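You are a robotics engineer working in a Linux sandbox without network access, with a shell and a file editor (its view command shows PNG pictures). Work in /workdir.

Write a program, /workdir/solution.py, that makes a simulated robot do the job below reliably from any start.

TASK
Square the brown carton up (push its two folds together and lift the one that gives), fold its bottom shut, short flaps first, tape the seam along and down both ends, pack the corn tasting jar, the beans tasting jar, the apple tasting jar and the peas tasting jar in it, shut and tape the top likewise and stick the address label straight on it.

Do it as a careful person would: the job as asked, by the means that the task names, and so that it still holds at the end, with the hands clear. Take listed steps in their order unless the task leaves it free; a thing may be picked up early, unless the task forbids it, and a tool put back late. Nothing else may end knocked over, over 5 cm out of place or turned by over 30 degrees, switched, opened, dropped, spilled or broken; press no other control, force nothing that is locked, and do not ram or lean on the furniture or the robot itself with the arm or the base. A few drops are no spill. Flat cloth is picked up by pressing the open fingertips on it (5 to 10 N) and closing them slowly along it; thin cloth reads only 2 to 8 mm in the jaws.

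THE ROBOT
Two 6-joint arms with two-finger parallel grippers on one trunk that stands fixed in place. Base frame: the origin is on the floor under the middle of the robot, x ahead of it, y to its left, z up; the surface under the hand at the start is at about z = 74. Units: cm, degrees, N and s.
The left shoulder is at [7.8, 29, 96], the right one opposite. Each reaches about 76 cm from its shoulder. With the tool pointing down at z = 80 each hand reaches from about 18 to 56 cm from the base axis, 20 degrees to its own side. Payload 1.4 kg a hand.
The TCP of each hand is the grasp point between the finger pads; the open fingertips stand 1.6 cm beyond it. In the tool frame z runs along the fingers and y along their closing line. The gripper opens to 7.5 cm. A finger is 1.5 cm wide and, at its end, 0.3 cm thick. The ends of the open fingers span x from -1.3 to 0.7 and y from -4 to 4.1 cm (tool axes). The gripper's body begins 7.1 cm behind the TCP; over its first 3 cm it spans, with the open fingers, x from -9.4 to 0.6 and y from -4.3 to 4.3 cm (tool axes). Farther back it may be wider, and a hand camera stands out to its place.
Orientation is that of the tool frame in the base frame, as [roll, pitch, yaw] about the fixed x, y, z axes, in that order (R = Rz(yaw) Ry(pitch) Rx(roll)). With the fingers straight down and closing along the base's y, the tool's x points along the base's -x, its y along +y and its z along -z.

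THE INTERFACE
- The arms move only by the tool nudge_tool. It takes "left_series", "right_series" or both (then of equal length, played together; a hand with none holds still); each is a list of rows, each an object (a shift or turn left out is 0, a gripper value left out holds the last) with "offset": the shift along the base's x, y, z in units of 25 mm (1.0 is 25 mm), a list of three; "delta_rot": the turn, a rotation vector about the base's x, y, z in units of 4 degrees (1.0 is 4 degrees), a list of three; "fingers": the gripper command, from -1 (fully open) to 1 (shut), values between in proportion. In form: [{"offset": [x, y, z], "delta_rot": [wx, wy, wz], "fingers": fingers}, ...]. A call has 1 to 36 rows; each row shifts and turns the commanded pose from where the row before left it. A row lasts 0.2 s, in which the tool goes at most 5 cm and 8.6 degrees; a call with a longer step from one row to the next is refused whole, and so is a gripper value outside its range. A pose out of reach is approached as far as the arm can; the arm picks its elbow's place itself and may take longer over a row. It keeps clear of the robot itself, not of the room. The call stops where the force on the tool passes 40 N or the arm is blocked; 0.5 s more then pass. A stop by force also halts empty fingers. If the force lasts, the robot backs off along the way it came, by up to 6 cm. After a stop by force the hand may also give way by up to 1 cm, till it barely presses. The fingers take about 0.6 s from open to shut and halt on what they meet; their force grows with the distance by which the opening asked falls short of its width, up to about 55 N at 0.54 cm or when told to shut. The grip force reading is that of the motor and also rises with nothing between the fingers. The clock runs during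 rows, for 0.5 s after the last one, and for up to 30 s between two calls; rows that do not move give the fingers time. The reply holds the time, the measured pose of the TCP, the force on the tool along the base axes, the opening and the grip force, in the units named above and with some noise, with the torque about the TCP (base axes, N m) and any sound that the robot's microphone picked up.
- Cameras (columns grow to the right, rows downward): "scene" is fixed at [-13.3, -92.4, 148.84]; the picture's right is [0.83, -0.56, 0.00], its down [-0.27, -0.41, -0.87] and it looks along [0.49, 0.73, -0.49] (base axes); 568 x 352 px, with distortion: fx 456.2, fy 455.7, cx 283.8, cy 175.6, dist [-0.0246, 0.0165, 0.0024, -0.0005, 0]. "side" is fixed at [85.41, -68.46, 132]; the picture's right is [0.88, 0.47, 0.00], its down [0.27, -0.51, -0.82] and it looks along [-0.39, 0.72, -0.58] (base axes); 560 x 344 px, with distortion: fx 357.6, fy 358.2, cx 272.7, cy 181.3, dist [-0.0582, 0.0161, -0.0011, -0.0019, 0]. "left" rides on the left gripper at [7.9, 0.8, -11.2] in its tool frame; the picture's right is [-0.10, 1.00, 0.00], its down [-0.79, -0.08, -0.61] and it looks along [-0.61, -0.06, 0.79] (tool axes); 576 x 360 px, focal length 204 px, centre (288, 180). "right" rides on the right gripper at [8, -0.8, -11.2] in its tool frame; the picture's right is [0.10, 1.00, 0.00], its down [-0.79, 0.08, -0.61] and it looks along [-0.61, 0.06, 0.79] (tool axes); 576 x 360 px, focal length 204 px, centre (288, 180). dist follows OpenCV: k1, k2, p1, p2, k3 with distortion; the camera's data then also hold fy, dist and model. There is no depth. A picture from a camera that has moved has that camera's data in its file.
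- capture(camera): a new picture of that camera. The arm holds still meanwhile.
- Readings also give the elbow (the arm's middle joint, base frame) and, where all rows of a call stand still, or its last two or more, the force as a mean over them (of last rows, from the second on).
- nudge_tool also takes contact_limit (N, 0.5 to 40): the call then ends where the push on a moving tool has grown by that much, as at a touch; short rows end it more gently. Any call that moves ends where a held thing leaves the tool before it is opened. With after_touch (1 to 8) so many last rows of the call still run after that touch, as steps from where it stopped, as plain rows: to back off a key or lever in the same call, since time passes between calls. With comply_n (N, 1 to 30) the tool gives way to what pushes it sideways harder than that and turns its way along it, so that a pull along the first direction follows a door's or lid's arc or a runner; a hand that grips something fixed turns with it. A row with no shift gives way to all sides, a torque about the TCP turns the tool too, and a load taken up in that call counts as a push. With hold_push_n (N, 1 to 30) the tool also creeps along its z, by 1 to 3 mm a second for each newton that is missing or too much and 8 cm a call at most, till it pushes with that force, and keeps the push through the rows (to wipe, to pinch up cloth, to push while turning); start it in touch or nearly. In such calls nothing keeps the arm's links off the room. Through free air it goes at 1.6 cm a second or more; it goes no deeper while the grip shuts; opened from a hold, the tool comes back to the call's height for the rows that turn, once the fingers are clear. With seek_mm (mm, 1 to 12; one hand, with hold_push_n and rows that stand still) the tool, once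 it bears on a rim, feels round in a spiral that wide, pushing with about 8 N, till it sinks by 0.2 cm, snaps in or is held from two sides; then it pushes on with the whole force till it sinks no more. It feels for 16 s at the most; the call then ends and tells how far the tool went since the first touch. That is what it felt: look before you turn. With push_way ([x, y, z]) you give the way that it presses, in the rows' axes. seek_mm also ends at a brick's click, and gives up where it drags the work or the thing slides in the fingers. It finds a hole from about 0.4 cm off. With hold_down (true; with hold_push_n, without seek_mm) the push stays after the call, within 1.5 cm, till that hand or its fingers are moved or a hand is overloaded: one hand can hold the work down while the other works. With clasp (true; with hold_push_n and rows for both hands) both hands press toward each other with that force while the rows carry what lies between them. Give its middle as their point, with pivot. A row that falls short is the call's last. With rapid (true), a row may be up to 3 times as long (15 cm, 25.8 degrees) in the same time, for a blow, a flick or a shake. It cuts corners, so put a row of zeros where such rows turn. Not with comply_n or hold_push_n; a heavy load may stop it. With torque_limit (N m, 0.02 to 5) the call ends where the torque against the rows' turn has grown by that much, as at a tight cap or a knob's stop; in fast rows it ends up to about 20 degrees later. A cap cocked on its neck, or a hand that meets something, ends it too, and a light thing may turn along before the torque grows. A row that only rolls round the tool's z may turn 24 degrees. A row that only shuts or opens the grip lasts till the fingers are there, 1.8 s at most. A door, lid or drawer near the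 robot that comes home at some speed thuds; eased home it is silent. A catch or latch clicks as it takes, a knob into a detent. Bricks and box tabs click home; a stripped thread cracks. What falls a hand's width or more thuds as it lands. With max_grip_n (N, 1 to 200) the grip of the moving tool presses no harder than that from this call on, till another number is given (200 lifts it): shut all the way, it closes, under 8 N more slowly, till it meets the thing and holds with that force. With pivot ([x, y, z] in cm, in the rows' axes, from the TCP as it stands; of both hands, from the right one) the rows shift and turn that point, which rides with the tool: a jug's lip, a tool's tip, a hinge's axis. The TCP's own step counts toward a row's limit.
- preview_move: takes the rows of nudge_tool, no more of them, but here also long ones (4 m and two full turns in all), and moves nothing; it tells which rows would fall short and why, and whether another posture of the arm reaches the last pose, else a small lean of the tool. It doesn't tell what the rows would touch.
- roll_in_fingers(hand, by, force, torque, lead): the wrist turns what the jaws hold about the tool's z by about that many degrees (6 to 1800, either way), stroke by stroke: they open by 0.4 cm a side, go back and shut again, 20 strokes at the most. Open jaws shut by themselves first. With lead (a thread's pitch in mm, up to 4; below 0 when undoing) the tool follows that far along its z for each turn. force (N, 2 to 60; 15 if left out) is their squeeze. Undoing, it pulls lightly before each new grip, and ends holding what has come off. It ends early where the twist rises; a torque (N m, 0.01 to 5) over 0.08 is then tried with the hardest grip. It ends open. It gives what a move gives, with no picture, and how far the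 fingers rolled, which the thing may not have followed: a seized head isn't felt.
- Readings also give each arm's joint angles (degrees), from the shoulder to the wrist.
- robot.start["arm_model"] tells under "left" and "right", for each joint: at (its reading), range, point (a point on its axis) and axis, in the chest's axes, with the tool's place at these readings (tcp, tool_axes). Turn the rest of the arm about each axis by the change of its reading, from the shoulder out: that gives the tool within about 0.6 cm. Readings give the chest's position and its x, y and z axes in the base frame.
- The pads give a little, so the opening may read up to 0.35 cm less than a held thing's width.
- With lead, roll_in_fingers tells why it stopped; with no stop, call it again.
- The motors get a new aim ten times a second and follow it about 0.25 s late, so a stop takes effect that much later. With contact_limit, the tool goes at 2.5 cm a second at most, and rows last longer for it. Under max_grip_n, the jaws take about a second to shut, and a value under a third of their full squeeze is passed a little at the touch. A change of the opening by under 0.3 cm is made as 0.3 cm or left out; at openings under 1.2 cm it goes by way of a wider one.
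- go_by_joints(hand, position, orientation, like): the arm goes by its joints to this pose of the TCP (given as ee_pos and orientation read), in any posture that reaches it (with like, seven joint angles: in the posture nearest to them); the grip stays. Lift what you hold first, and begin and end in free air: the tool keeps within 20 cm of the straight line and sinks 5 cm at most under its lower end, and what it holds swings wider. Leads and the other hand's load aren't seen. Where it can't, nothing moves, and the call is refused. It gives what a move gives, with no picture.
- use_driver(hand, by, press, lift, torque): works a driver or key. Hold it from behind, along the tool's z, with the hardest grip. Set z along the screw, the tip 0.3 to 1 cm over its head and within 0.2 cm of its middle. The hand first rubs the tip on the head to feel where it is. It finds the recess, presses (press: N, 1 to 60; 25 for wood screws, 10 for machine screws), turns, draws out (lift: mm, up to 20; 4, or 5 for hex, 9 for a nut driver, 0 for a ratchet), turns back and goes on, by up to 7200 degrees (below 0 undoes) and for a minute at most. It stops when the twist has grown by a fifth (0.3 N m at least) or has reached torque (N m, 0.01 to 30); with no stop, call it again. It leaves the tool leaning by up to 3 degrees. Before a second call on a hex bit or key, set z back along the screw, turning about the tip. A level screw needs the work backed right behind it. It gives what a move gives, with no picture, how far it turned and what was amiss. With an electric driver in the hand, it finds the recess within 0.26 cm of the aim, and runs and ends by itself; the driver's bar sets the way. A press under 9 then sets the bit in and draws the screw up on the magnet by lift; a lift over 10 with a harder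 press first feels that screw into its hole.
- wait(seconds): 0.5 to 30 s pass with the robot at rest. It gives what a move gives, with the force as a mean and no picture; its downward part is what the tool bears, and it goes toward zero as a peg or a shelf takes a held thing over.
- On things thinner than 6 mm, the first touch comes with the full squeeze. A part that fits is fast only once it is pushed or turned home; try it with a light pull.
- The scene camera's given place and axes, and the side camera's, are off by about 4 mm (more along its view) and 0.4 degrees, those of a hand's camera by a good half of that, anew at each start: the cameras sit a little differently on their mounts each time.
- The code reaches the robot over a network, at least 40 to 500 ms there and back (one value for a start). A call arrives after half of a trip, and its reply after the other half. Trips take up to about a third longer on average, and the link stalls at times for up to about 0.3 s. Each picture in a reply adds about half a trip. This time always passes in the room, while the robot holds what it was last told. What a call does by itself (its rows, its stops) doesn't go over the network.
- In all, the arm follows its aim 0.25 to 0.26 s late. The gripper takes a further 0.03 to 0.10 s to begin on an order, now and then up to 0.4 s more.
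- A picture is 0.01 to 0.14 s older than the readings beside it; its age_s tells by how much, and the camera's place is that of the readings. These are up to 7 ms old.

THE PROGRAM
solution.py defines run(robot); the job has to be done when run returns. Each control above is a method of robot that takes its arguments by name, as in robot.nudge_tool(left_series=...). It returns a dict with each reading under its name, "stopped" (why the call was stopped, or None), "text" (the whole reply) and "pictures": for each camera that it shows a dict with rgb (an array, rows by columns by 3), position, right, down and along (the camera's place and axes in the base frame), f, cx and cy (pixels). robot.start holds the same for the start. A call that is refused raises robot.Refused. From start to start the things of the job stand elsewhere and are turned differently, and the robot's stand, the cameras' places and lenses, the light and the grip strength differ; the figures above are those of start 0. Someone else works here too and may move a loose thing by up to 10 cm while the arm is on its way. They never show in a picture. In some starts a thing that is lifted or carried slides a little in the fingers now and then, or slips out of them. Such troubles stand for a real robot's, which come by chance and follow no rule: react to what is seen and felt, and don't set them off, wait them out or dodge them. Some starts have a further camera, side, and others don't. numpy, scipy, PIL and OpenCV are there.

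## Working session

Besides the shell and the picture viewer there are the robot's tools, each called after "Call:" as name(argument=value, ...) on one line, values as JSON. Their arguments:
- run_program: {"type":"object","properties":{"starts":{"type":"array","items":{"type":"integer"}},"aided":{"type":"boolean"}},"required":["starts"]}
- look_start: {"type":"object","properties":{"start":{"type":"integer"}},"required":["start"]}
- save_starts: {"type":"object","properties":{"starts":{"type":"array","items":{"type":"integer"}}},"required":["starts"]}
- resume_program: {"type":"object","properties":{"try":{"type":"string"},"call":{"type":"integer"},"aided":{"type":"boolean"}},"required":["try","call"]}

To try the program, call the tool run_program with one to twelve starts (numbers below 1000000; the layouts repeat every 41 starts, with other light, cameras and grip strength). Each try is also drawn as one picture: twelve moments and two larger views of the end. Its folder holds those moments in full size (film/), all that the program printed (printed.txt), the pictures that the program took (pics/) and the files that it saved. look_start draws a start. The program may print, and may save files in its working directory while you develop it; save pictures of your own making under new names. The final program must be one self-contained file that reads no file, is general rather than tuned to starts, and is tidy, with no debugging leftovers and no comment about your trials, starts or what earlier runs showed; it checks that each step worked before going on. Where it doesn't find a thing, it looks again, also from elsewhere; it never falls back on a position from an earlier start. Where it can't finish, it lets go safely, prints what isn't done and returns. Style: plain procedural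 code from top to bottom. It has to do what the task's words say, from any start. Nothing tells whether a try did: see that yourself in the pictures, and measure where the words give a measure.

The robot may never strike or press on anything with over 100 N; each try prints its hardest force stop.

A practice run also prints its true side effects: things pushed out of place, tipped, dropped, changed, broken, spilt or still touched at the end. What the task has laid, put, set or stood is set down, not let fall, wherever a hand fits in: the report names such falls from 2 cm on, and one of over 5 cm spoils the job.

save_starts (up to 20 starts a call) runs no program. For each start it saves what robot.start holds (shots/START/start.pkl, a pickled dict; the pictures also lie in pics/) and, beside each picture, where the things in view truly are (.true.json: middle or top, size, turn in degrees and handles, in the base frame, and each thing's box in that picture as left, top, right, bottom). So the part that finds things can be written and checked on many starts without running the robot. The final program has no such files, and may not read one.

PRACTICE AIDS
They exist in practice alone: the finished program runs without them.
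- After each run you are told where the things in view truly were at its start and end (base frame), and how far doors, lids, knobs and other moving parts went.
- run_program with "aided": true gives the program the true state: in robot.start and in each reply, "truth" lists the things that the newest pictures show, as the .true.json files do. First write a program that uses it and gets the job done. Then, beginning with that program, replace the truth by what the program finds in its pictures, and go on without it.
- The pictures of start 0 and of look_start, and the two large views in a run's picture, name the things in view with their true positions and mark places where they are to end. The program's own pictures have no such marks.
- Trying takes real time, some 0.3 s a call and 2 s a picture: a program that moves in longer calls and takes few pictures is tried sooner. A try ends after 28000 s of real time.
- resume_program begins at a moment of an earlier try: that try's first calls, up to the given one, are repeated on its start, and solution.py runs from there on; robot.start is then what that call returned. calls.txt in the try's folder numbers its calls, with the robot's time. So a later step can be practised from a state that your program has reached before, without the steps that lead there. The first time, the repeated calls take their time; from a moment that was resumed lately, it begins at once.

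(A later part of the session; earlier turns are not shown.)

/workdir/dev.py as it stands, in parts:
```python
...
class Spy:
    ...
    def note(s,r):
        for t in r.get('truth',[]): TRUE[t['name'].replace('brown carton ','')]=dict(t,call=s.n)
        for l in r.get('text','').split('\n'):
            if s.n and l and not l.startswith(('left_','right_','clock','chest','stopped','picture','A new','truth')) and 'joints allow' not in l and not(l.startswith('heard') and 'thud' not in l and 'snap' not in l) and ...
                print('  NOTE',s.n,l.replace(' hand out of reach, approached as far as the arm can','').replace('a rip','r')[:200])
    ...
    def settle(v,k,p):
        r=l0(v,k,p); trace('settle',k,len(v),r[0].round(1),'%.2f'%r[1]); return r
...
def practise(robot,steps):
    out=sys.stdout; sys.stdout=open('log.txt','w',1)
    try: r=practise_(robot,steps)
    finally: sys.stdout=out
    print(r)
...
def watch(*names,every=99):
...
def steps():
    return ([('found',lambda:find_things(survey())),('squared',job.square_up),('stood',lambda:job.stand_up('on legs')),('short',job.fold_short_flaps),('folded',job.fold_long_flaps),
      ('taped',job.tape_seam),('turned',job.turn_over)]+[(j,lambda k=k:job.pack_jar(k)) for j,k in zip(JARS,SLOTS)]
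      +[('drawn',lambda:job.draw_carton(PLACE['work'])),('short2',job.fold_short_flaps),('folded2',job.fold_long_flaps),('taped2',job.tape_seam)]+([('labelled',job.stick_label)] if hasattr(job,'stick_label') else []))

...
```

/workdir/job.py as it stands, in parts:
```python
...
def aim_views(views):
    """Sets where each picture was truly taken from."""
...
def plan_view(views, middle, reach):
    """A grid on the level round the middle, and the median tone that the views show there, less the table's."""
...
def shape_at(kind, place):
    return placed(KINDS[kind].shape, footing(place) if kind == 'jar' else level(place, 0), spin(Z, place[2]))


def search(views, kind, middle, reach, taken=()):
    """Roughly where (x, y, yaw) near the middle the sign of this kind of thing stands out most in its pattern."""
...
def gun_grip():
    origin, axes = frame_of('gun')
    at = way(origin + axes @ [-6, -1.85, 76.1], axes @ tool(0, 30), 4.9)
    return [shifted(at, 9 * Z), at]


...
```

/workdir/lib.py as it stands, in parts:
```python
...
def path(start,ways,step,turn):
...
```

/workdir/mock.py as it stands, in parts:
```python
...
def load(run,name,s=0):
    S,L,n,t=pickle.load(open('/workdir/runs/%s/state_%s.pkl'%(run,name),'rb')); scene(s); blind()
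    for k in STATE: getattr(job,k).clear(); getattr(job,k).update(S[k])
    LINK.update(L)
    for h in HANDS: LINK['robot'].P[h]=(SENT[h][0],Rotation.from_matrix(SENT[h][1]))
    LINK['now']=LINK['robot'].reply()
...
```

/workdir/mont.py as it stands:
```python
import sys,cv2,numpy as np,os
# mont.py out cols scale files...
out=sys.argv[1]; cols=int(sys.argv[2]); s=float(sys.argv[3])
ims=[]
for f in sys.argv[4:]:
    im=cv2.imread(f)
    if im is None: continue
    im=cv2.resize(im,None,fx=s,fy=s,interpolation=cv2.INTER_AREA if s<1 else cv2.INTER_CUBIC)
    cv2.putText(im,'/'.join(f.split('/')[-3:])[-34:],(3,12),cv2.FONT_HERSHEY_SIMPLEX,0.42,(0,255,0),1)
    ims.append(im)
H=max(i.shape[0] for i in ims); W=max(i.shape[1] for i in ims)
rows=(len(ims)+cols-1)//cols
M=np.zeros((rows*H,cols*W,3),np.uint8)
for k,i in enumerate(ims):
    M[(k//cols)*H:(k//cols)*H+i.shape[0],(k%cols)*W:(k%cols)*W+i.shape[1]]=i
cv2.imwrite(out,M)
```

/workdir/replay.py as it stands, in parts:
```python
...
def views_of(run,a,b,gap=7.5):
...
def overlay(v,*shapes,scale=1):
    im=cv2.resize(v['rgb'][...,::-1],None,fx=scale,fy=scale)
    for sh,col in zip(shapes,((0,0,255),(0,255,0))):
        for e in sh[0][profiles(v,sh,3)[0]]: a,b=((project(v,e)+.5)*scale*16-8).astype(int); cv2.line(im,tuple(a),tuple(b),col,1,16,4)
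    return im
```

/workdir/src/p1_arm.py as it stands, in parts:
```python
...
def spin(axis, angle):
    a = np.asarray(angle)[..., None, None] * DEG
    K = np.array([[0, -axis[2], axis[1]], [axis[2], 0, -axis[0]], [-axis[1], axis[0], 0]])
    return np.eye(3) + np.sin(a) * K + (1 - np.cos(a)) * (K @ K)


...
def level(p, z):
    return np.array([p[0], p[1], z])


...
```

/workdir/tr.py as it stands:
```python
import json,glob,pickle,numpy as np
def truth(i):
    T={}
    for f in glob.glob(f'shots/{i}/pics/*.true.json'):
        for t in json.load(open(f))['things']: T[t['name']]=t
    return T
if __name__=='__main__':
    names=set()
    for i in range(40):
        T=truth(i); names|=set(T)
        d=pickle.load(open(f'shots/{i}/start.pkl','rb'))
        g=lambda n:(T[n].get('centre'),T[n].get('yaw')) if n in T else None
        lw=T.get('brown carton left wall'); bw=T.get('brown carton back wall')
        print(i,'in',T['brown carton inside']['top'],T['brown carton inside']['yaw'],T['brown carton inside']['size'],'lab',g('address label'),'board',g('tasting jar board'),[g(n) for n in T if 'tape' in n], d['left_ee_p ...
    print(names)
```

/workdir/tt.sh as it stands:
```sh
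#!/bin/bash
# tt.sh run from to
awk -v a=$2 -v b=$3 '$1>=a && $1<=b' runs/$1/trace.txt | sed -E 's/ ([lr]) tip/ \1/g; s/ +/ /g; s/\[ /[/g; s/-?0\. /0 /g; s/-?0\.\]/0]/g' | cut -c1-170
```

View /workdir/tmp/a.png

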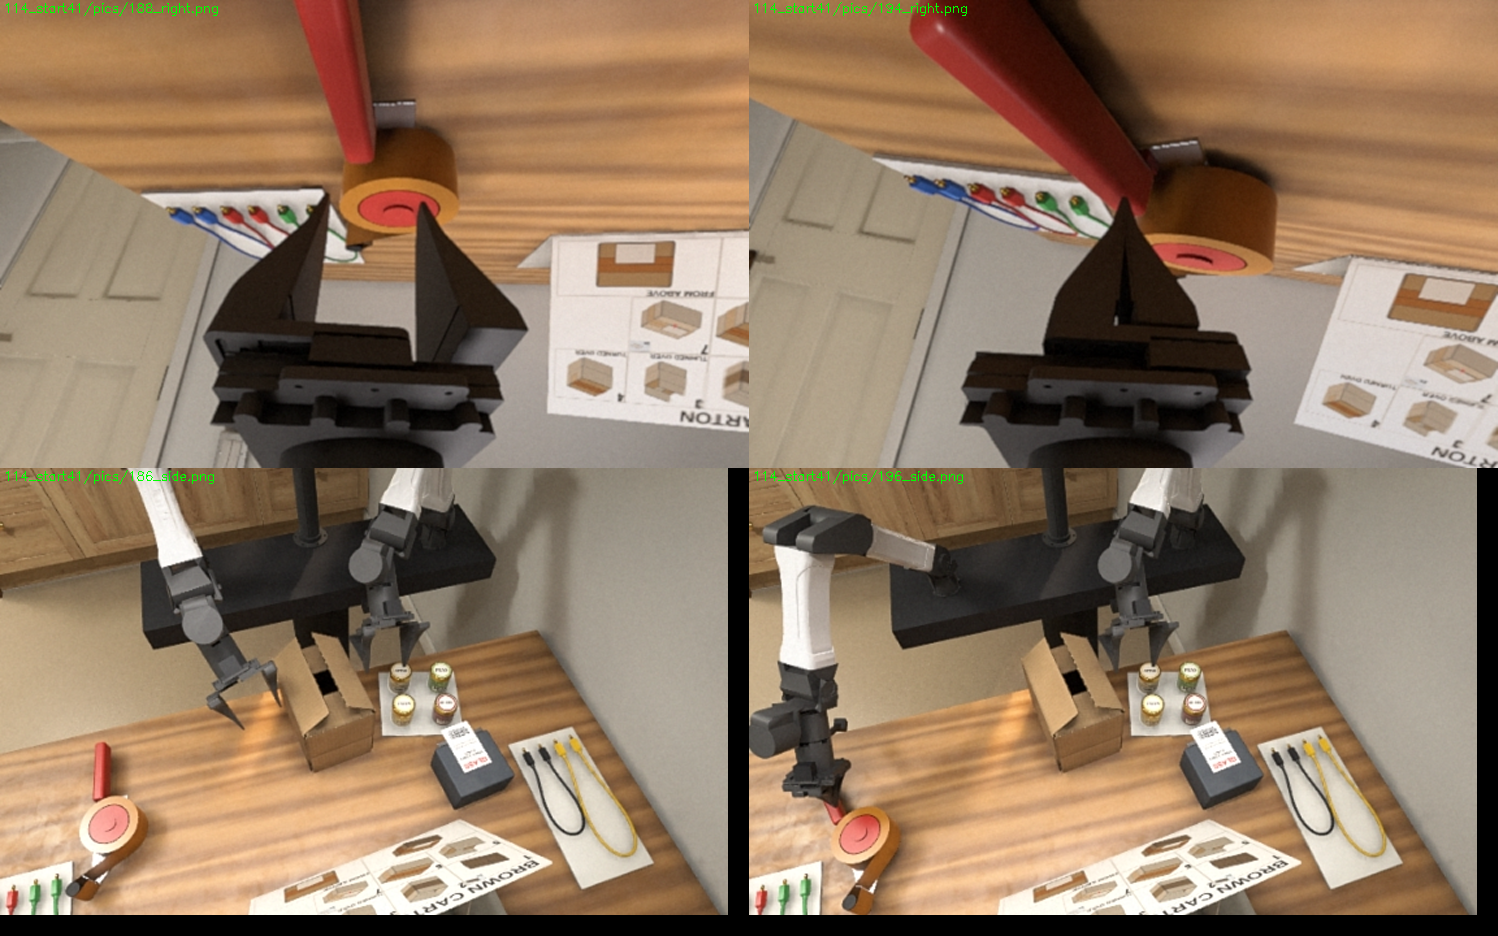

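```bash
cd /workdir && cat > tmp/q.py <<'E'
from replay import *
from tr import truth
print(truth(0)['red tape gun'])
load('114_start41','folded',0)
print(PLACE['gun'], FAULT['right'])
v=views_of('114_start41',159,159,4.9)
for p in ([53,-53.5,-10.8],):
    print(settle(v,'gun',np.array(p,float)))
im=overlay(v[0],shape_at('gun',np.array([53,-53.5,-10.8])),scale=2)
cv2.imwrite('tmp/a.png',im)
note('gun',[53,-53.5,-10.8])
a,b=gun_grip(); print(a.p,b.p,b.R)
E
PYTHONPATH=. python3 tmp/q.py; cat runs/114_start41/printed.txt | cut -c1-600
```

```text
FAILED taped n163 RuntimeError('the tape gun is not gripped') tape_seam:1773 take_gun:1615Traceback (most recent call last):
  File "/workdir/tmp/q.py", line 1, in <module>
    from replay import *
  File "/workdir/replay.py", line 1, in <module>
    from mock import *
  File "/workdir/mock.py", line 1, in <module>
    from dev import *
  File "/workdir/dev.py", line 3, in <module>
    import job
  File "/workdir/job.py", line 9, in <module>
    import cv2
ModuleNotFoundError: No module named 'cv2'
```

View /workdir/tmp/a.png

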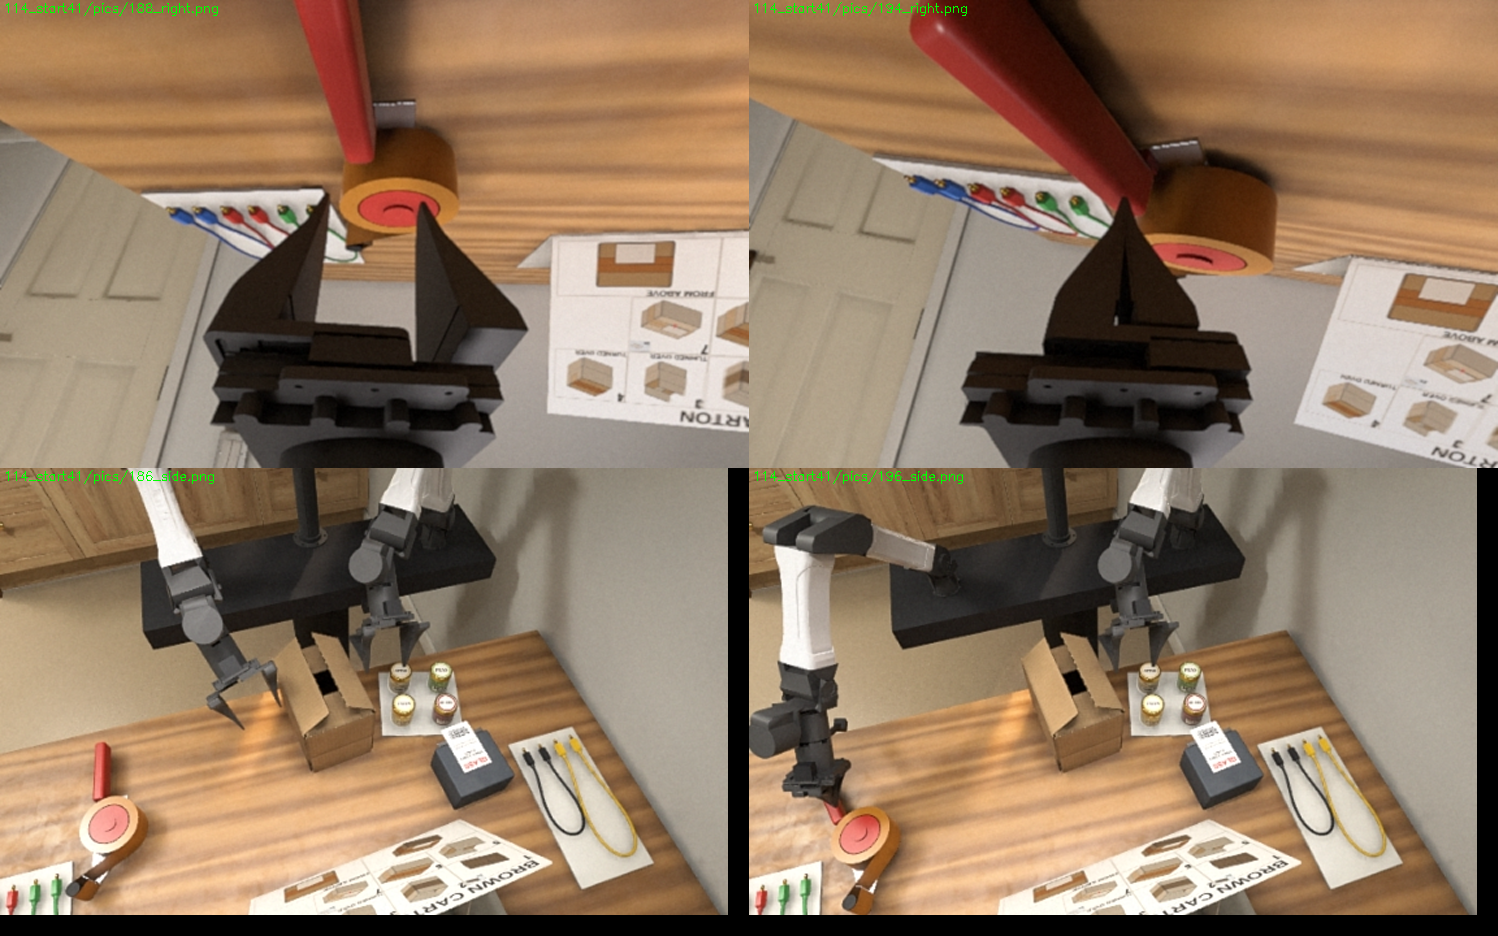

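```bash
cd /workdir && cat > py <<'E'
#!/bin/bash
PYTHONPATH=/workdir:$PYTHONPATH exec python3 "$@"
E
chmod +x py; ./py tmp/q.py
```

```text
Traceback (most recent call last):
  File "/workdir/tmp/q.py", line 3, in <module>
    print(truth(0)['red tape gun'])
          ~~~~~~~~^^^^^^^^^^^^^^^^
KeyError: 'red tape gun'
```

```bash
cd /workdir && sed -i '3d' tmp/q.py && ./py tmp/q.py; grep -l "tape gun" shots/0/pics/*.json shots/0/*.json 2>/dev/null; ls runs/114_start41/pics | head -5
```

```text
[ 52.72 -53.57 -11.79] [ 0.25 -0.21 -0.25 -0.83 -0.07 -0.59  0.03  0.01  0.05 -0.12 -0.18  0.08 -0.34 -0.01  0.16  0.02 -0.24]
(array([ 52.99, -53.5 , -10.79]), np.float64(0.45507850832841656))
[ 46.76 -54.19  85.1 ] [ 46.76 -54.19  76.1 ] [[-0.85  0.19  0.49]
 [ 0.16  0.98 -0.09]
 [-0.5   0.   -0.87]]
000_left.json
000_left.png
000_right.json
000_right.png
000_scene.json
```

View /workdir/tmp/a.png

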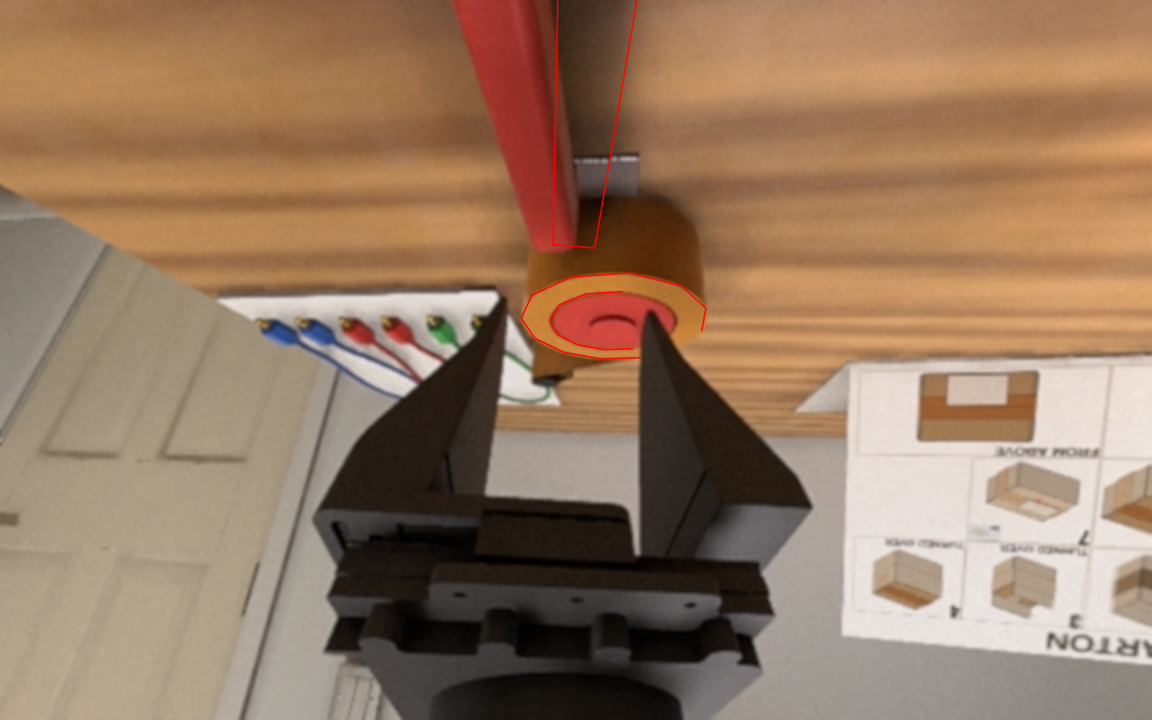

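```bash
cd /workdir && ls tmp | tr '\n' ' '; echo; du -sh tmp runs; df -h . | tail -1; cat > tmp/q.py <<'E'
from replay import *
load('114_start41','found',0)
views,wood=pickle.load(open('tmp/sv_41.pkl','rb')); views=fat(views); aim_views(views)
p=search(views,'gun',(45,-48),19); print(p)
for k in range(3): print(settle(views,'gun',p))
c=level(p,0)+spin(Z,p[2])@[3.7,.9,0]
for yaw in (-16,-12,-8,-4,0,4):
    q=level(c-spin(Z,yaw)@[3.7,.9,0],yaw); print(yaw,settle(views,'gun',q))
g,t=plan_view(views,level(p,78.8),22); s=KINDS['gun'].sign(*np.moveaxis(t,-1,0))
cv2.imwrite('tmp/a.png',cv2.resize((s-0.3)*255,None,fx=5,fy=5)[::-1,::-1])
E
./py tmp/q.py
```

```text
a.png a.py b.png b.py c.png c.py c1.py c2.py c3.py c4.py c5.py c6.py c7.py cal.pkl cal_066_start13.pkl cal_066_start3.pkl cal_066_start9.pkl f.py f_0.pkl f_13.pkl f_19.pkl f_3.pkl f_34.pkl f_36.pkl f_9.pkl fl.py fl2.py g.py g_0.pkl g_13.pkl g_19.pkl g_3.pkl g_34.pkl g_36.pkl g_9.pkl l2.py l3.py lay.py log.pkl m.png m_13.pkl m_3.pkl m_9.pkl p.py pk.py q.py r.py rooms.pkl rooms.py s033.py sol_main.py sol_tape.py sv.py sv_41.pkl sv_75.pkl sv_77.pkl t.py t10.py t2.py t26.pkl t3.py t4.py t5.py t6.py t7.py t8.py t9.out t9.py tp.py truth.pkl truthlog.pkl 
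75M	tmp
1.2G	runs
/dev/vda        252G  2.9G   79G   4% /
[ 53.  -54.4  -8. ]
(array([ 52.74, -54.29,  -1.22]), np.float64(0.5501600076492182))
(array([ 52.74, -54.28,  -1.18]), np.float64(0.5504668194258697))
(array([ 52.74, -54.29,  -1.21]), np.float64(0.550318336391762))
-16 (array([ 52.66, -53.58, -11.86]), np.float64(0.4611139621789966))
-12 (array([ 52.65, -53.59, -11.97]), np.float64(0.45608988314598115))
-8 (array([ 52.74, -54.29,  -1.22]), np.float64(0.550189883506616))
-4 (array([ 52.74, -54.3 ,  -0.9 ]), np.float64(0.5538019705678878))
0 (array([ 52.75, -54.29,  -0.81]), np.float64(0.5542659127062263))
4 (array([ 52.72, -54.31,  -0.73]), np.float64(0.5499399870731497))[ WARN:0@2.124] global loadsave.cpp:1063 imwrite_ Unsupported depth image for selected encoder is fallbacked to CV_8U.
```

View /workdir/tmp/a.png

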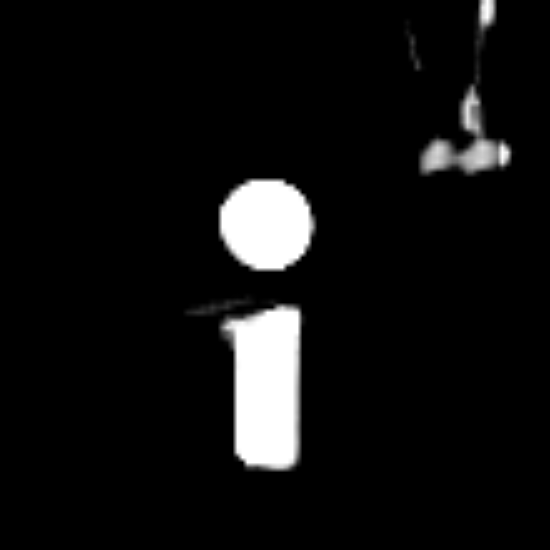

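```bash
cd /workdir && cat tmp/sv.py; cat tmp/fl2.py; ./tt.sh 114_start60 46 90; ./tt.sh 114_start75 46 124 | grep -v travel
```

```text
import sys; sys.path.insert(0,'/workdir')
from job import *
import pickle
np.set_printoptions(precision=2,suppress=True,linewidth=160)
rng=np.random.default_rng(0)
def mount(h):
    s=SIDE[h]; return np.array([7.95,-0.8*s,-11.2]),Rotation.from_matrix(np.c_[[0.1*s,1,0],[-.79,.08*s,-.61],[-.61,.06*s,.79]]).as_matrix()
L=np.r_[rng.uniform([24,-3,81],[52,36,81],(14,3)),rng.uniform([43,0,81.5],[65,23,81.5],(6,3)),rng.uniform([24,-58,78],[62,-38,80],(10,3)),rng.uniform([22,-45,75],[65,5,75],(14,3)),rng.uniform([60,-40,76],[80,0,100],(5,3))]
boxes=[box([60,0,72],[60,120,11.5]),box([80,0,90],[22,120,18]),box([50,48,100],[80,10,60])]
def info(h,q):
    def U(f,L):
        FAULT[h]=f; v=dict(camera=h,joints=(q,0*q),mount=mount(h),dist=np.zeros(5),focus=np.array([204,204.]),centre=np.array([288,180.])); aim_views([v]); FAULT[h]=np.zeros(17); return project(v,L),depth(v,L),v
    u,d,v=U(np.zeros(17),L); steep=-unit(L-v['at'])[:,2]; steep[-5:]=1
    ok=(d>5)&(u[:,0]>15)&(u[:,0]<560)&(u[:,1]>15)&((u[:,1]<150)|((abs(u[:,0]-288)>175)&(u[:,1]<340))|((abs(u[:,0]-288)<45)&(u[:,1]<235)))&(steep>0.55)
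    J=np.zeros((len(L),2,34+L.size)); k=17*(h=='right')
    for i in range(17): J[:,:,k+i]=(U(np.eye(17)[i]*.01,L)[0]-u)/.01
    for i in range(3): J[np.arange(len(L)),:,34+3*np.arange(len(L))+i]=(project(v,L+np.eye(3)[i]*.01)-u)/.01
    J=J[ok].reshape(-1,J.shape[2])
    if not len(J): return None
    B=J[:,k:k+6]*0.15; W=np.linalg.cholesky(np.linalg.inv(np.eye(len(J))*.4**2+B@B.T))
    return W.T@J,ok
C=[]
for h in HANDS:
    n=0; o=arm_balls(OTHER[h],PARK[OTHER[h]],7.5)
    while n<450:
        q=np.round(rng.uniform([-25,-10,40,-40,45,-110],[75,70,130,85,135,110])/5)*5; p,R=frames(h,q)[:2]
        if not(p[2]<106 and p[0]>20 and abs(p[1])<48): continue
        c,r,own=arm_balls(h,q,7.5)
        if own<3 or (distance(c,boxes)-r).min()<2.5 or between((c,r),o)<4: continue
        i=info(h,q)
        if i is None or i[1].sum()<10: continue
        C.append((h,q,*i)); n+=1
sg=np.r_[[.5,.5,.5,2.5,2,2],[.25]*3,[.2]*3,[.6,.4,.4],[.4,.6]]; H0=np.diag(np.r_[sg,sg,np.tile([2,2,.15],len(L)-5),[3]*15]**-2.)
G=[]
for _ in range(60):
    h=HANDS[rng.integers(2)]; p=rng.uniform([30,-35,76],[52,15,92]); R=tool(bearing(p-SHOULDER[h])+rng.normal(0,35),rng.uniform(0,60),rng.uniform(-90,90)); q=joints_for(h,p,R)[0]
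    g=np.zeros((3,len(H0)))
    for i in range(17):
        f=np.eye(17)[i]*.01; g[:,17*(h=='right')+i]=(frames(h,q+misreading(h,q,f))[0]+f[12:15]-frames(h,q+misreading(h,q,0*f))[0])/.01
    w=np.exp(-norm(L-p)**2/300); w/=w.sum()
    for i in range(2): g[i,34+i::3]=-w
    G.append(g)
G=np.concatenate(G)
def score(S,seen): return np.sqrt(np.einsum('ij,jk,ik->',G,S,G,optimize=True)/60)+0.5*np.mean(np.maximum(5-seen,0)**2)/25
sel=[]
for it in range(60):
    if it>=20: sel.pop(0)
    h=HANDS[it%2]; S=np.linalg.inv(H0+sum(C[k][2].T@C[k][2] for k in sel)); seen=sum(C[k][3].astype(int) for k in sel); GS=G@S; base=(GS*G).sum()
    def sc(k):
        J=C[k][2]; A=GS@J.T; return np.sqrt((base-(A*np.linalg.solve(np.eye(len(J))+J@S@J.T,A.T).T).sum())/60)+0.5*np.mean(np.maximum(5-seen-C[k][3],0)**2)/25
    k=min((k for k in range(len(C)) if C[k][0]==h and k not in sel),key=sc); sel.append(k)
    if it%20==19: print(sc(k),seen+C[k][3])
import itertools
for h in HANDS:
    Q=[C[k][1] for k in sel if C[k][0]==h]
    d=lambda a,b:norm((a-b)*[1.3,1.3,1.3,1,1,1]); cost=lambda o:sum(d(a,b) for a,b in zip([PARK[h]]+o,o+[PARK[h]]))
    for _ in range(5000):
        i,j=sorted(rng.integers(0,len(Q)+1,2)); N=Q[:i]+Q[i:j][::-1]+Q[j:]
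        if cost(N)<cost(Q)+rng.exponential(10*(1-_/4000) if _<3999 else 0): Q=N
    print(h,[tuple(q.astype(int).tolist()) for q in Q]); print(frames(h,np.array(Q))[0].round().astype(int).tolist())
print([frames(h,PARK[h])[0] for h in HANDS])
import sys; sys.path.insert(0,'/workdir')
from geo import *
import itertools
def paddle(h,O,yaw,th,toe=13,ahead=3):
    f=dirn(yaw); s=np.cross(Z,f)*(1 if h=='left' else -1)
    d=f*np.sin(th*D)-Z*np.cos(th*D); z=d*np.cos(toe*D)-s*np.sin(toe*D); out=s*np.cos(toe*D)+d*np.sin(toe*D); y=out*(1 if h=='left' else -1)
    return O+s*7.1+ahead*d-1.6*z+4.1*out,np.c_[np.cross(y,z),y,z]
if __name__=='__main__':
  for yaw in (0,-15,15):
   for y in (-5,-11,-18):
    res=[]
    for th0,x0,x1 in itertools.product(range(70,111,10),(38,42,46,50),(38,42,46)):
        sc=9
        for h in ('left','right'):
            for z0,z1 in ((85,84),(84,79.5)):
                W=[paddle(h,np.array([x,y,z]),yaw,th) for x,z,th in [(x0,z0,th0),(x0,90,th0),(x0,90,th0-30),((x0+x1)/2,90,th0-60),(x1,87,th0-90),(x1,z1,th0-90)]]
                C,r,m,own=balls(h,np.array([w[0] for w in W]),np.array([w[1] for w in W]),7.5)
                sc=min(sc,m.min()/5,own.min(),gap(C,r,BODY+TABLE).min())
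        res.append((round(float(sc),1),th0,x0,x1))
    print(yaw,y,sorted(res)[::-1][:6])
47 travel l[32.6 27.6 96.1] d[-0.1 0.1 0 ] F[2 0 0] T[0 0 0] w7.5
48 travel r[31.4 -39.2 96.4] d[0.1 0.1 0.1] F[-2 0 -1] T[0 0 0] w7.5
49 travel l[41.2 -18.3 80.9] d[-0.1 -0.4 0 ] F[-2 3 1] T[0 0 0] w0.0
50 travel r[37.4 -40.4 80.8] d[0.1 0.1 -0.1] F[2 0 -1] T[0 0 0] w0.0
53 settle flat carton 3 [36.9 -31.2 -99.8] 0.44
54 travel r[37.3 -40.4 80.8] d[0 0.2 -0.1] F[1 0 -1] T[0 0 0] w0.0
55 slide_flat l[41.2 -18.2 76. ] d[0 -0.3 0.4] F[0 -1 0] T[0 0 0] w0.0 r[37.4 -40.6 75.7] d[0.1 0 0.1] F[-2 0 1] T[0 0 0] w0.0
56 slide_flat l[39. -14.5 75.5] d[-0.2 -0.2 -0.1] F[-1 0 0] T[0 0 -0.1] w0.0 r[37.1 -37.3 75.6] d[-0.1 -0.1 0 ] F[0 0 0] T[0 0 0] w0.0
57 slide_flat l[39.3 -14.5 80.7] d[0.1 -0.3 -0.2] F[0 1 -1] T[0 0 0] w0.0 r[37.2 -37.2 80.8] d[0 -0.1 -0.1] F[-1 0 0] T[0 0 0] w0.0
60 settle flat carton 3 [36.2 -28.7 -95.9] 0.43
61 travel r[34.5 -44.5 80 ] d[0.1 0.1 -0.1] F[1 0 0] T[0 0 0] w4.0
62 travel l[38.2 -10.8 79.2] d[-0.1 -0.1 0 ] F[2 -1 0] T[0 0 0] w0.0
65 settle flat carton 3 [36.1 -29.2 -95.9] 0.33
65 settle flat carton 3 [36.1 -29.2 -95.7] 0.33
65 settle flat carton 3 [31.1 -28.2 -106.3] 0.17
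65 settle flat carton 3 [30.7 -33.5 -3.5] 0.13
66 travel r[28.5 -31.5 90.1] d[0.1 0.2 -0.1] F[1 -1 0] T[0 0 0] w7.5
69 settle flat carton 3 [36.2 -28.7 -95.9] 0.46
70 travel r[34.4 -44.5 80.1] d[0 0.1 0 ] F[0 1 0] T[0 0 0] w4.0
71 raise_walls l[38.1 -11.8 75.5] d[0 0 0.3] F[-1 2 2] T[0 0 0] w0.0 r[34.5 -43.8 76.2] d[0 0 0.1] F[0 1 1] T[0 0 0] w4.0
72 hands_at l[37.7 -11.4 74.1] d[-0.4 0.4 0.2] F[-2 8 18] T[0 0 0] w0.0 r[34.4 -43.9 75.1] d[0 0 0.3] F[-3 -1 15] T[-0.3 0 -0.1] w4.0
73 hands_at l[37.6 -11.4 74.2] d[-0.5 0.4 0.1] F[-3 6 9] T[0 0 0] w0.0 r[34.4 -43.9 75.2] d[0 0 0.1] F[-2 -3 6] T[-0.1 0 0 ] w4.0
74 hands_at l[37.6 -11.3 74.1] d[-0.5 0.4 0.3] F[-3 8 11] T[0.1 0 0 ] w0.0 r[34.4 -43.8 75.6] d[-0.1 0.1 -0.2] F[0 0 0] T[0 0 0] w4.0
75 hands_at l[37.6 -11.3 74.1] d[-0.5 0.4 0.3] F[-4 7 11] T[0.1 0 0 ] w0.0 r[34.4 -43.9 75.8] d[0 0 -0.2] F[1 -1 -2] T[0 0 0] w4.0
76 raise_walls r[34.5 -42.3 75.8] d[-0.1 0 -0.1] F[0 0 0] T[0 0 0] w4.0
77 raise_walls l[37.5 -11.3 74.1] d[-0.6 0.3 0.2] F[-2 13 13] T[0.1 0 0 ] w0.0 r[34.7 -42. 75.9] d[0 -0.1 0 ] F[0 -7 0] T[-0.1 0 0 ] w4.1
78 raise_walls l[37.9 -11.3 73.9] d[-0.3 0.5 0.1] F[0 21 8] T[0.2 0 0.1] w0.0 r[35.2 -42.2 77. ] d[0.5 -0.6 -0.5] F[-1 -18 1] T[-0.4 -0.1 -0.2] w4.2
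79 raise_walls l[38.1 -11.6 74.1] d[-0.1 -0.1 0.3] F[1 10 12] T[0.1 0 0.1] w0.0 r[34.9 -39.3 83.8] d[-0.1 -0.5 -0.3] F[-1 -6 2] T[-0.2 0 -0.1] w4.1
80 raise_walls l[37.8 -13.7 74.2] d[-0.1 1.6 -1.1] F[1 7 -1] T[0.1 0 0.1] w0.0 r[37.5 -31.8 88.2] d[1.4 -0.5 0.2] F[0 -2 20] T[-0.4 -0.1 0 ] w4.0
81 overbend l[38. -13.7 76. ] d[0 0 0] F[0 -1 1] T[0 0 0] w0.0
53 settle flat carton 3 [48.8 -29.7 -17.6] 0.39
55 slide_flat l[35.8 -23.6 75.7] d[-0.2 -0.1 0.1] F[-1 3 1] T[0 0 0] w0.0 r[60.3 -36.3 75.8] d[0.1 0.1 0.2] F[0 0 0] T[0 0.1 0 ] w0.0
56 slide_flat l[41.9 -12.4 75.5] d[0 0 -0.1] F[-1 1 -1] T[0 0 0] w0.0 r[48.8 -39. 75.6] d[0 0.1 0 ] F[-2 0 0] T[0 0 0] w0.0
57 slide_flat l[41.8 -12.4 80.8] d[-0.1 0.1 -0.1] F[0 0 -1] T[0 0 0] w0.0 r[48.8 -39. 80.8] d[0 0 -0.1] F[0 0 -1] T[0 0 0] w0.0
60 settle flat carton 3 [46.2 -26.3 -64.7] 0.39
65 settle flat carton 3 [46.2 -26.3 -64.7] 0.31
65 settle flat carton 3 [46.3 -26.5 -65.1] 0.30
65 settle flat carton 3 [48.8 -31.6 -64.6] 0.22
65 settle flat carton 3 [42.3 -30.7 -88.8] 0.15
69 settle flat carton 3 [46.3 -26.2 -65.3] 0.45
71 raise_walls l[39.2 -10.5 75.3] d[-0.2 0 0 ] F[-2 1 1] T[0 0.1 0 ] w0.0 r[52.5 -40.2 76.3] d[-0.1 -0.1 0.1] F[0 -1 1] T[0 0 0] w4.0
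72 hands_at l[39. -10.2 74.2] d[-0.4 0.3 0.2] F[-6 7 21] T[0 0 0] w0.0 r[52.5 -40.2 74.9] d[0 -0.1 0.1] F[-3 1 7] T[-0.1 -0.1 0 ] w4.0
73 hands_at l[39. -10.1 74.2] d[-0.4 0.4 0 ] F[-5 6 11] T[0 0 0] w0.0 r[52.6 -40.2 75. ] d[0 -0.1 0 ] F[-1 -1 5] T[-0.1 -0.1 0 ] w4.0
74 hands_at l[38.9 -10.1 74.2] d[-0.5 0.4 0.3] F[-6 8 16] T[0 0 0] w0.0 r[52.5 -40.1 75.5] d[0 0 -0.1] F[1 0 -1] T[0 0 0] w4.0
75 hands_at l[38.9 -10.1 74.2] d[-0.5 0.4 0.3] F[-5 8 16] T[0 0.1 0 ] w0.0 r[52.5 -40.1 75.5] d[0 0 -0.2] F[0 -1 0] T[0 0 0] w4.0
76 raise_walls r[51.9 -38.8 75.6] d[0 -0.1 -0.1] F[2 -1 -1] T[0 0 0] w4.0
77 raise_walls l[38.6 -10.1 74.1] d[-0.6 0 0.3] F[-8 10 12] T[0.1 0 0 ] w0.0 r[51.8 -38.3 75.4] d[0.2 -0.1 -0.3] F[5 -9 0] T[-0.1 -0.1 -0.1] w4.1
78 raise_walls l[42.1 -16.9 79.9] d[2.6 -6.1 5.7] F[0 -1 0] T[0 0 0] w0.0 r[46.6 -31.8 79.3] d[-4.6 5.6 1.8] F[3 -1 -1] T[0 0 0.1] w4.0
79 raise_walls l[39.3 -11.1 74.3] d[0.2 -1. 0.4] F[0 -1 3] T[0 0 0] w0.0 r[51.3 -37.6 76. ] d[-0.4 0.7 0.3] F[-3 1 1] T[0 0 0] w4.0
80 raise_walls l[39.2 -10.5 79.8] d[-0.2 0 -0.1] F[0 0 -1] T[0 0 0] w0.0 r[52.5 -39.8 80.9] d[0 0.3 0.1] F[-4 2 1] T[0 0 0] w4.0
85 settle flat carton 3 [47.1 -28.8 -66.1] 0.35
85 settle flat carton 3 [47.1 -28.8 -66.5] 0.38
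92 settle flat carton 3 [47.1 -28.7 -66.4] 0.41
94 slide_flat l[43.1 -15.2 75.8] d[-0.3 0 0.2] F[-2 1 1] T[0 0 0] w0.0 r[52.6 -36.2 75.7] d[0.1 0.1 0.1] F[-1 0 1] T[0 0 0] w0.0
95 slide_flat l[41.5 -14.9 75.5] d[-0.1 0 -0.1] F[0 0 -1] T[0 0 0] w0.0 r[35.6 -37.1 75.6] d[0 0.1 0 ] F[2 -1 -1] T[0 0 0] w0.0
96 slide_flat l[41.5 -15. 80.8] d[-0.1 0 -0.1] F[0 0 -1] T[0 0 0] w0.0 r[35.6 -37.1 80.7] d[0 0.1 -0.2] F[1 0 -1] T[0 0 0] w0.0
99 settle flat carton 3 [36.4 -28.6 -103.8] 0.40
104 settle flat carton 3 [36.4 -28.4 -103.8] 0.41
106 raise_walls l[40.6 -11.9 75.5] d[-0.2 0 0.3] F[1 0 -1] T[0 0 0] w0.0 r[33. -43.3 76.2] d[0 -0.1 0 ] F[-1 0 0] T[0 0 0] w4.0
107 hands_at l[40.3 -11.5 74.2] d[-0.4 0.3 0.3] F[-1 5 13] T[0 0 0] w0.0 r[33.2 -43.5 75.1] d[0.2 -0.3 0.2] F[1 -2 11] T[-0.2 0.1 0 ] w4.0
108 hands_at l[40.2 -11.5 74.2] d[-0.5 0.3 0 ] F[-4 4 6] T[0 0 0] w0.0 r[33.1 -43.5 75.1] d[0.2 -0.2 0 ] F[2 -3 8] T[-0.1 0.1 0 ] w4.0
109 hands_at l[40.4 -11.7 74.2] d[-0.3 0.2 0.3] F[-2 4 6] T[0 0 0] w0.0 r[32.9 -43.3 75.4] d[0 -0.1 -0.1] F[1 0 -2] T[0 0 0] w4.0
110 hands_at l[40.4 -11.7 74.2] d[-0.3 0.2 0.3] F[-3 4 5] T[0 0 0] w0.0 r[32.9 -43.3 75.4] d[0 0 -0.2] F[1 -1 -1] T[0 0 0] w4.0
111 raise_walls r[33.3 -41.8 75.5] d[-0.1 -0.1 -0.1] F[0 -2 -1] T[0 0 0] w4.0
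112 raise_walls l[40.3 -11.7 74.2] d[-0.4 0.2 0.3] F[1 12 12] T[0.2 0 0 ] w0.0 r[33.3 -41.6 75.5] d[0 0 -0.2] F[-3 -7 1] T[-0.1 0 0 ] w4.1
113 raise_walls l[40.2 -11.5 74. ] d[-0.5 0.6 0.1] F[2 25 11] T[0.2 0 0.1] w0.0 r[33.7 -41.8 76.6] d[0.2 -0.5 -0.6] F[-4 -18 1] T[-0.3 0 0 ] w4.2
114 raise_walls l[40.3 -11.8 74.2] d[-0.4 0.1 0.3] F[1 9 11] T[0.1 0 0 ] w0.0 r[33.8 -39.2 83.4] d[-0.3 -0.5 -0.5] F[0 -5 0] T[-0.2 0.1 0 ] w4.0
115 raise_walls l[40.5 -14.7 75.2] d[0.7 1. -0.2] F[1 10 4] T[0.1 -0.1 0 ] w0.0 r[35.7 -31.5 88.1] d[-0.2 -0.2 0.3] F[1 -3 24] T[-0.4 0.2 0 ] w4.0
116 overbend l[40.1 -13.7 83.3] d[-0.2 -0.1 -0.1] F[2 -2 -1] T[0 0 0] w0.0
118 overbend r[38. -22.7 84.4] d[0.1 0.3 0.6] F[3 -3 18] T[-0.3 0.1 0 ] w4.0
120 overbend r[35.1 -34.4 92.7] d[0 0.2 -0.1] F[1 0 -1] T[0 0 0] w4.0
```

```bash
cd /workdir && ./tt.sh 114_start62 141 170; ls runs/114_start62/pics | grep png | tail -8 | tr '\n' ' '; f=$(ls runs/114_start62/pics/*.png | tail -4); python3 mont.py tmp/a.png 2 1.3 $f
```

```text
142 travel r[33.4 -39. 95.8] d[-0.3 0 0.2] F[2 0 0] T[0 0 0] w7.5
143 travel l[36. -17. 92.1] d[-0.2 0.1 0.1] F[0 1 1] T[0 0 0] w4.5
144 fold_short_flaps l[38. -17.9 90.9] d[0.2 0.1 0.4] F[-2 1 1] T[0 0 0] w4.5
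145 travel r[52.4 -26.4 97.4] d[-0.2 -0.1 0.1] F[-4 1 -2] T[0 0 0] w7.5
146 fold_short_flaps r[52.6 -26.3 95.3] d[-0.1 -0.1 0 ] F[1 0 0] T[0 0 0] w7.5
147 push_backed r[47.5 -23. 89.2] d[0.9 -0.3 0.1] F[1 -1 4] T[0 -0.1 0 ] w7.5 l[37.8 -18. 90.7] d[0.1 0 0.2] F[-1 1 0] T[0 0 0.1] w4.5
148 fold_short_flaps r[52.7 -26.4 95.1] d[0 -0.1 -0.1] F[-3 -1 -1] T[0 0 0] w7.5
149 fold_short_flaps l[36.4 -17.2 92.3] d[0.2 0 0.3] F[1 -2 -1] T[0 0 0] w4.5
154 fold_short_flaps r[52.2 -25.6 89.3] d[0 -0.2 0 ] F[4 1 0] T[0 0 0] w7.5
155 travel l[36.3 -17.7 97.5] d[0.2 -0.1 0.5] F[-1 3 1] T[0 0 0] w4.5
156 push_backed l[42.3 -20.7 93.4] d[1.5 -0.7 3. ] F[-2 2 13] T[0.2 -0.3 0 ] w4.5 r[53.3 -26. 89.4] d[1. -0.5 0.1] F[1 -1 -1] T[0 0 -0.1] w7.5
157 fold_short_flaps r[48.1 -26.9 95.6] d[0 0 0] F[4 0 1] T[0 0 0] w7.5
158 fold_short_flaps r[47.8 -26.3 91.8] d[0 0 0] F[0 -1 1] T[0 0.1 0 ] w6.9
174_left.png 175_right.png 176_scene.png 177_side.png 184_left.png 185_right.png 186_scene.png 187_side.png 
```

View /workdir/tmp/a.png

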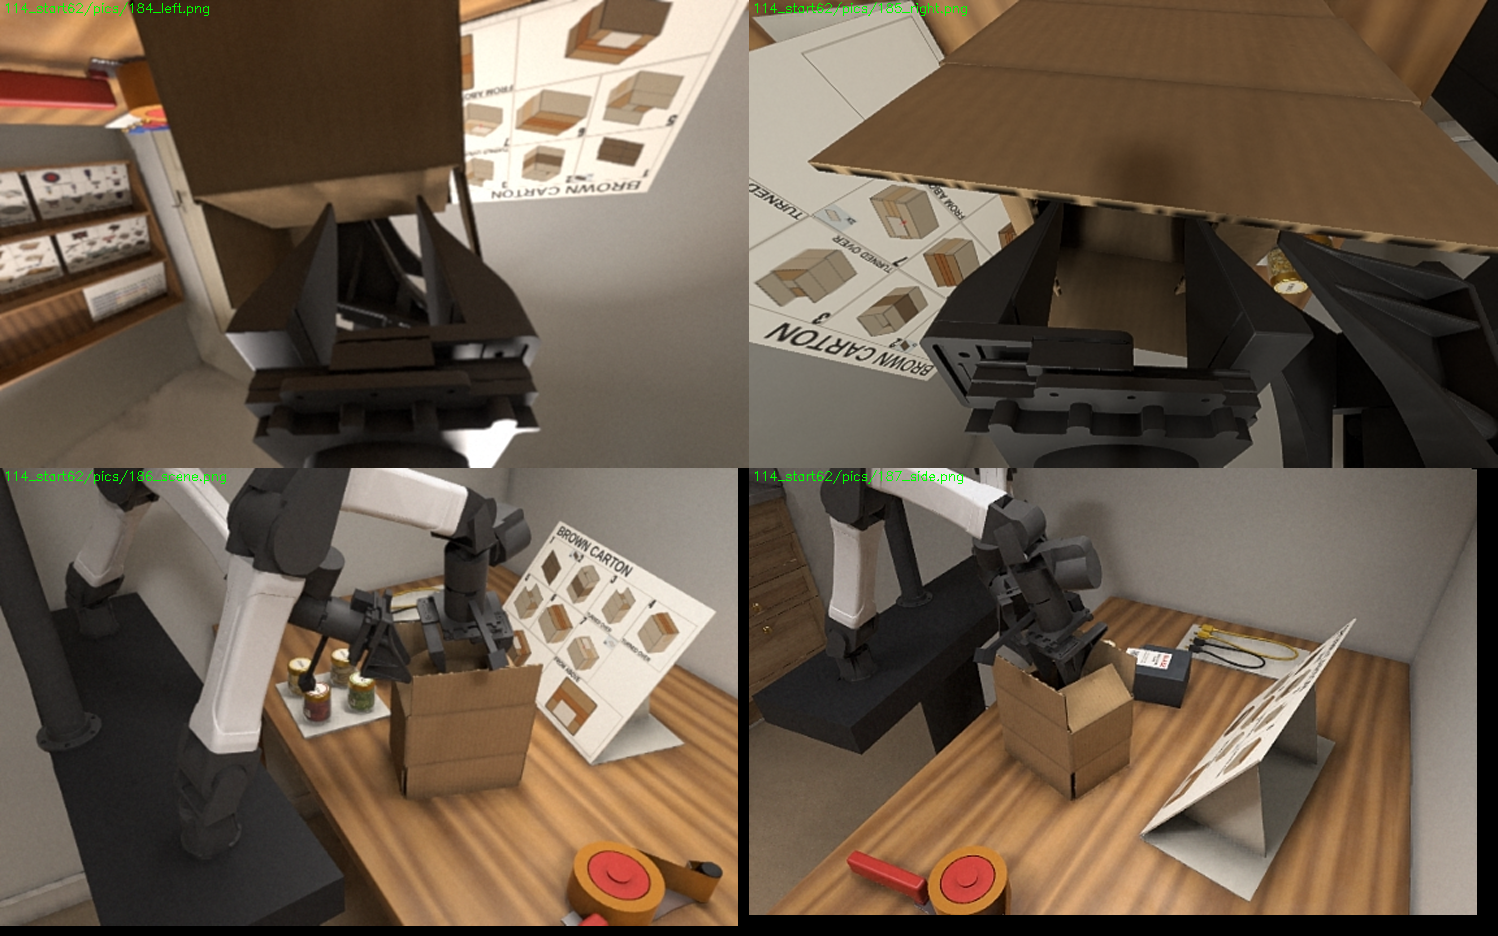

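```bash
cd /workdir && cat > solution.py <<'E'
import sys; sys.path.insert(0,'/workdir')
from dev import *
def run(robot):
    c0=job.choose
    def ch(*a,**k):
        r=c0(*a,**k); print('choose',a[0],r); return r
    job.choose=ch
    watch('push_backed',every=2)
    practise(robot,steps()[:4])
E
```

```text
(no output)
```

Call:
resume_program(try="114_start62", call=141, aided=true)

```text
start 62: the program ran to its end; ended at 318 s after 55 calls; force stops 0; side effects: gift right bottom is still touched; gift left bottom is still touched; picture: runs/115_start62/film.png
truly, at the start (base frame, cm): corn tasting jar middle [35.7, 5.9, 77.9], turned -99.0 degrees; brown carton inside top [44.8, -22.8, 81.1], turned -123.0 degrees; beans tasting jar middle [34.4, -3.0, 77.9], turned -99.0 degrees; apple tasting jar middle [44.2, 4.6, 77.9], turned -99.0 degrees; peas tasting jar middle [42.9, -4.3, 77.9], turned -99.0 degrees; address label middle [54.8, 2.1, 81.5], turned -86.0 degrees; brown carton front bottom flap middle [41.4, -20.6, 74.2], turned to 0.0 degrees (shut 90.0, open 0.0); brown carton back bottom flap middle [34.1, -31.9, 75.0], turned to 0.0 degrees (shut 90.0, open 0.0); brown carton left bottom flap middle [43.3, -18.5, 74.8], turned to 0.0 degrees (shut 90.0, open 0.0); tasting jar board middle [39.3, 0.8, 74.4], turned -99.0 degrees; brown carton right bottom flap middle [32.9, -34.5, 74.4], turned to -0.0 degrees (shut 90.0, open 0.0); brown carton back wall middle [40.8, -36.3, 75.0], turned to 178.0 degrees (shut 90.0, open 0.0); brown carton left wall middle [49.7, -22.7, 74.8], turned to 2.0 degrees (shut 90.0, open 0.0); brown carton right wall middle [39.3, -38.6, 74.4], turned to 2.0 degrees (shut 90.0, open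 0.0); brown carton left top flap middle [56.0, -26.8, 74.8], turned to 0.0 degrees (shut 90.0, open 0.0); brown carton front top flap middle [54.9, -29.3, 74.2], turned to 0.0 degrees (shut 90.0, open 0.0)
truly, at the end (base frame, cm): brown carton middle [43.2, -30.7, 85.4], turned -24.0 degrees; corn tasting jar middle [35.7, 6.0, 77.9], turned -99.0 degrees; beans tasting jar middle [34.4, -2.9, 77.9], turned -99.0 degrees; apple tasting jar middle [44.2, 4.6, 77.9], turned -99.0 degrees; peas tasting jar middle [42.9, -4.2, 77.9], turned -99.0 degrees; address label middle [54.8, 2.1, 81.5], turned -86.0 degrees; brown carton right bottom flap middle [52.1, -26.9, 89.2], turned to 95.7 degrees (shut 90.0, open 0.0); brown carton front bottom flap middle [43.1, -30.8, 93.4], turned to -1.5 degrees (shut 90.0, open 0.0); brown carton left bottom flap middle [40.5, -22.1, 89.3], turned to 94.2 degrees (shut 90.0, open 0.0); brown carton left wall middle [37.4, -20.6, 85.4], turned to 87.1 degrees (shut 90.0, open 0.0); brown carton back bottom flap middle [49.6, -17.9, 93.4], turned to -8.4 degrees (shut 90.0, open 0.0); brown carton back wall middle [49.4, -18.3, 85.4], turned to 92.9 degrees (shut 90.0, open 0.0); brown carton right wall middle [55.1, -28.4, 85.4], turned to 87.1 degrees (shut 90.0, open 0.0); brown carton front top flap middle [43.2, -30.7, 77.4], turned to -0.2 degrees (shut 90.0, open 0.0); brown carton left top flap middle [37.4, -20.6, 77.8], turned to 0.0 degrees (shut 90.0, open 0.0); brown carton right top flap middle [55.1, -28.5, 77.8], turned to -0.0 degrees (shut 90.0, open 0.0)
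truly, parts that move: brown carton front bottom flap turns from 90 (shut) to 0 (open) degrees: 0 at the start, -8 to 0.1 on the way, -1.5 at the end; brown carton back bottom flap turns from 90 (shut) to 0 (open) degrees: 0 at the start, -22.5 to 0.7 on the way, -8.4 at the end; brown carton left bottom flap turns from 90 (shut) to 0 (open) degrees: 0 at the start, 0 to 94.2 on the way, 94.2 at the end; brown carton right bottom flap turns from 90 (shut) to 0 (open) degrees: -0 at the start, -0 to 97.4 on the way, 95.7 at the end; brown carton back wall turns from 90 (shut) to 0 (open) degrees: 178 at the start, 45 to 178 on the way, 92.9 at the end; brown carton left wall turns from 90 (shut) to 0 (open) degrees: 2 at the start, 2 to 135 on the way, 87.1 at the end; brown carton right wall turns from 90 (shut) to 0 (open) degrees: 2 at the start, 2 to 135 on the way, 87.1 at the end; brown carton left top flap turns from 90 (shut) to 0 (open) degrees: 0 at the start, 0 to 0 on the way, 0 at the end
done
```

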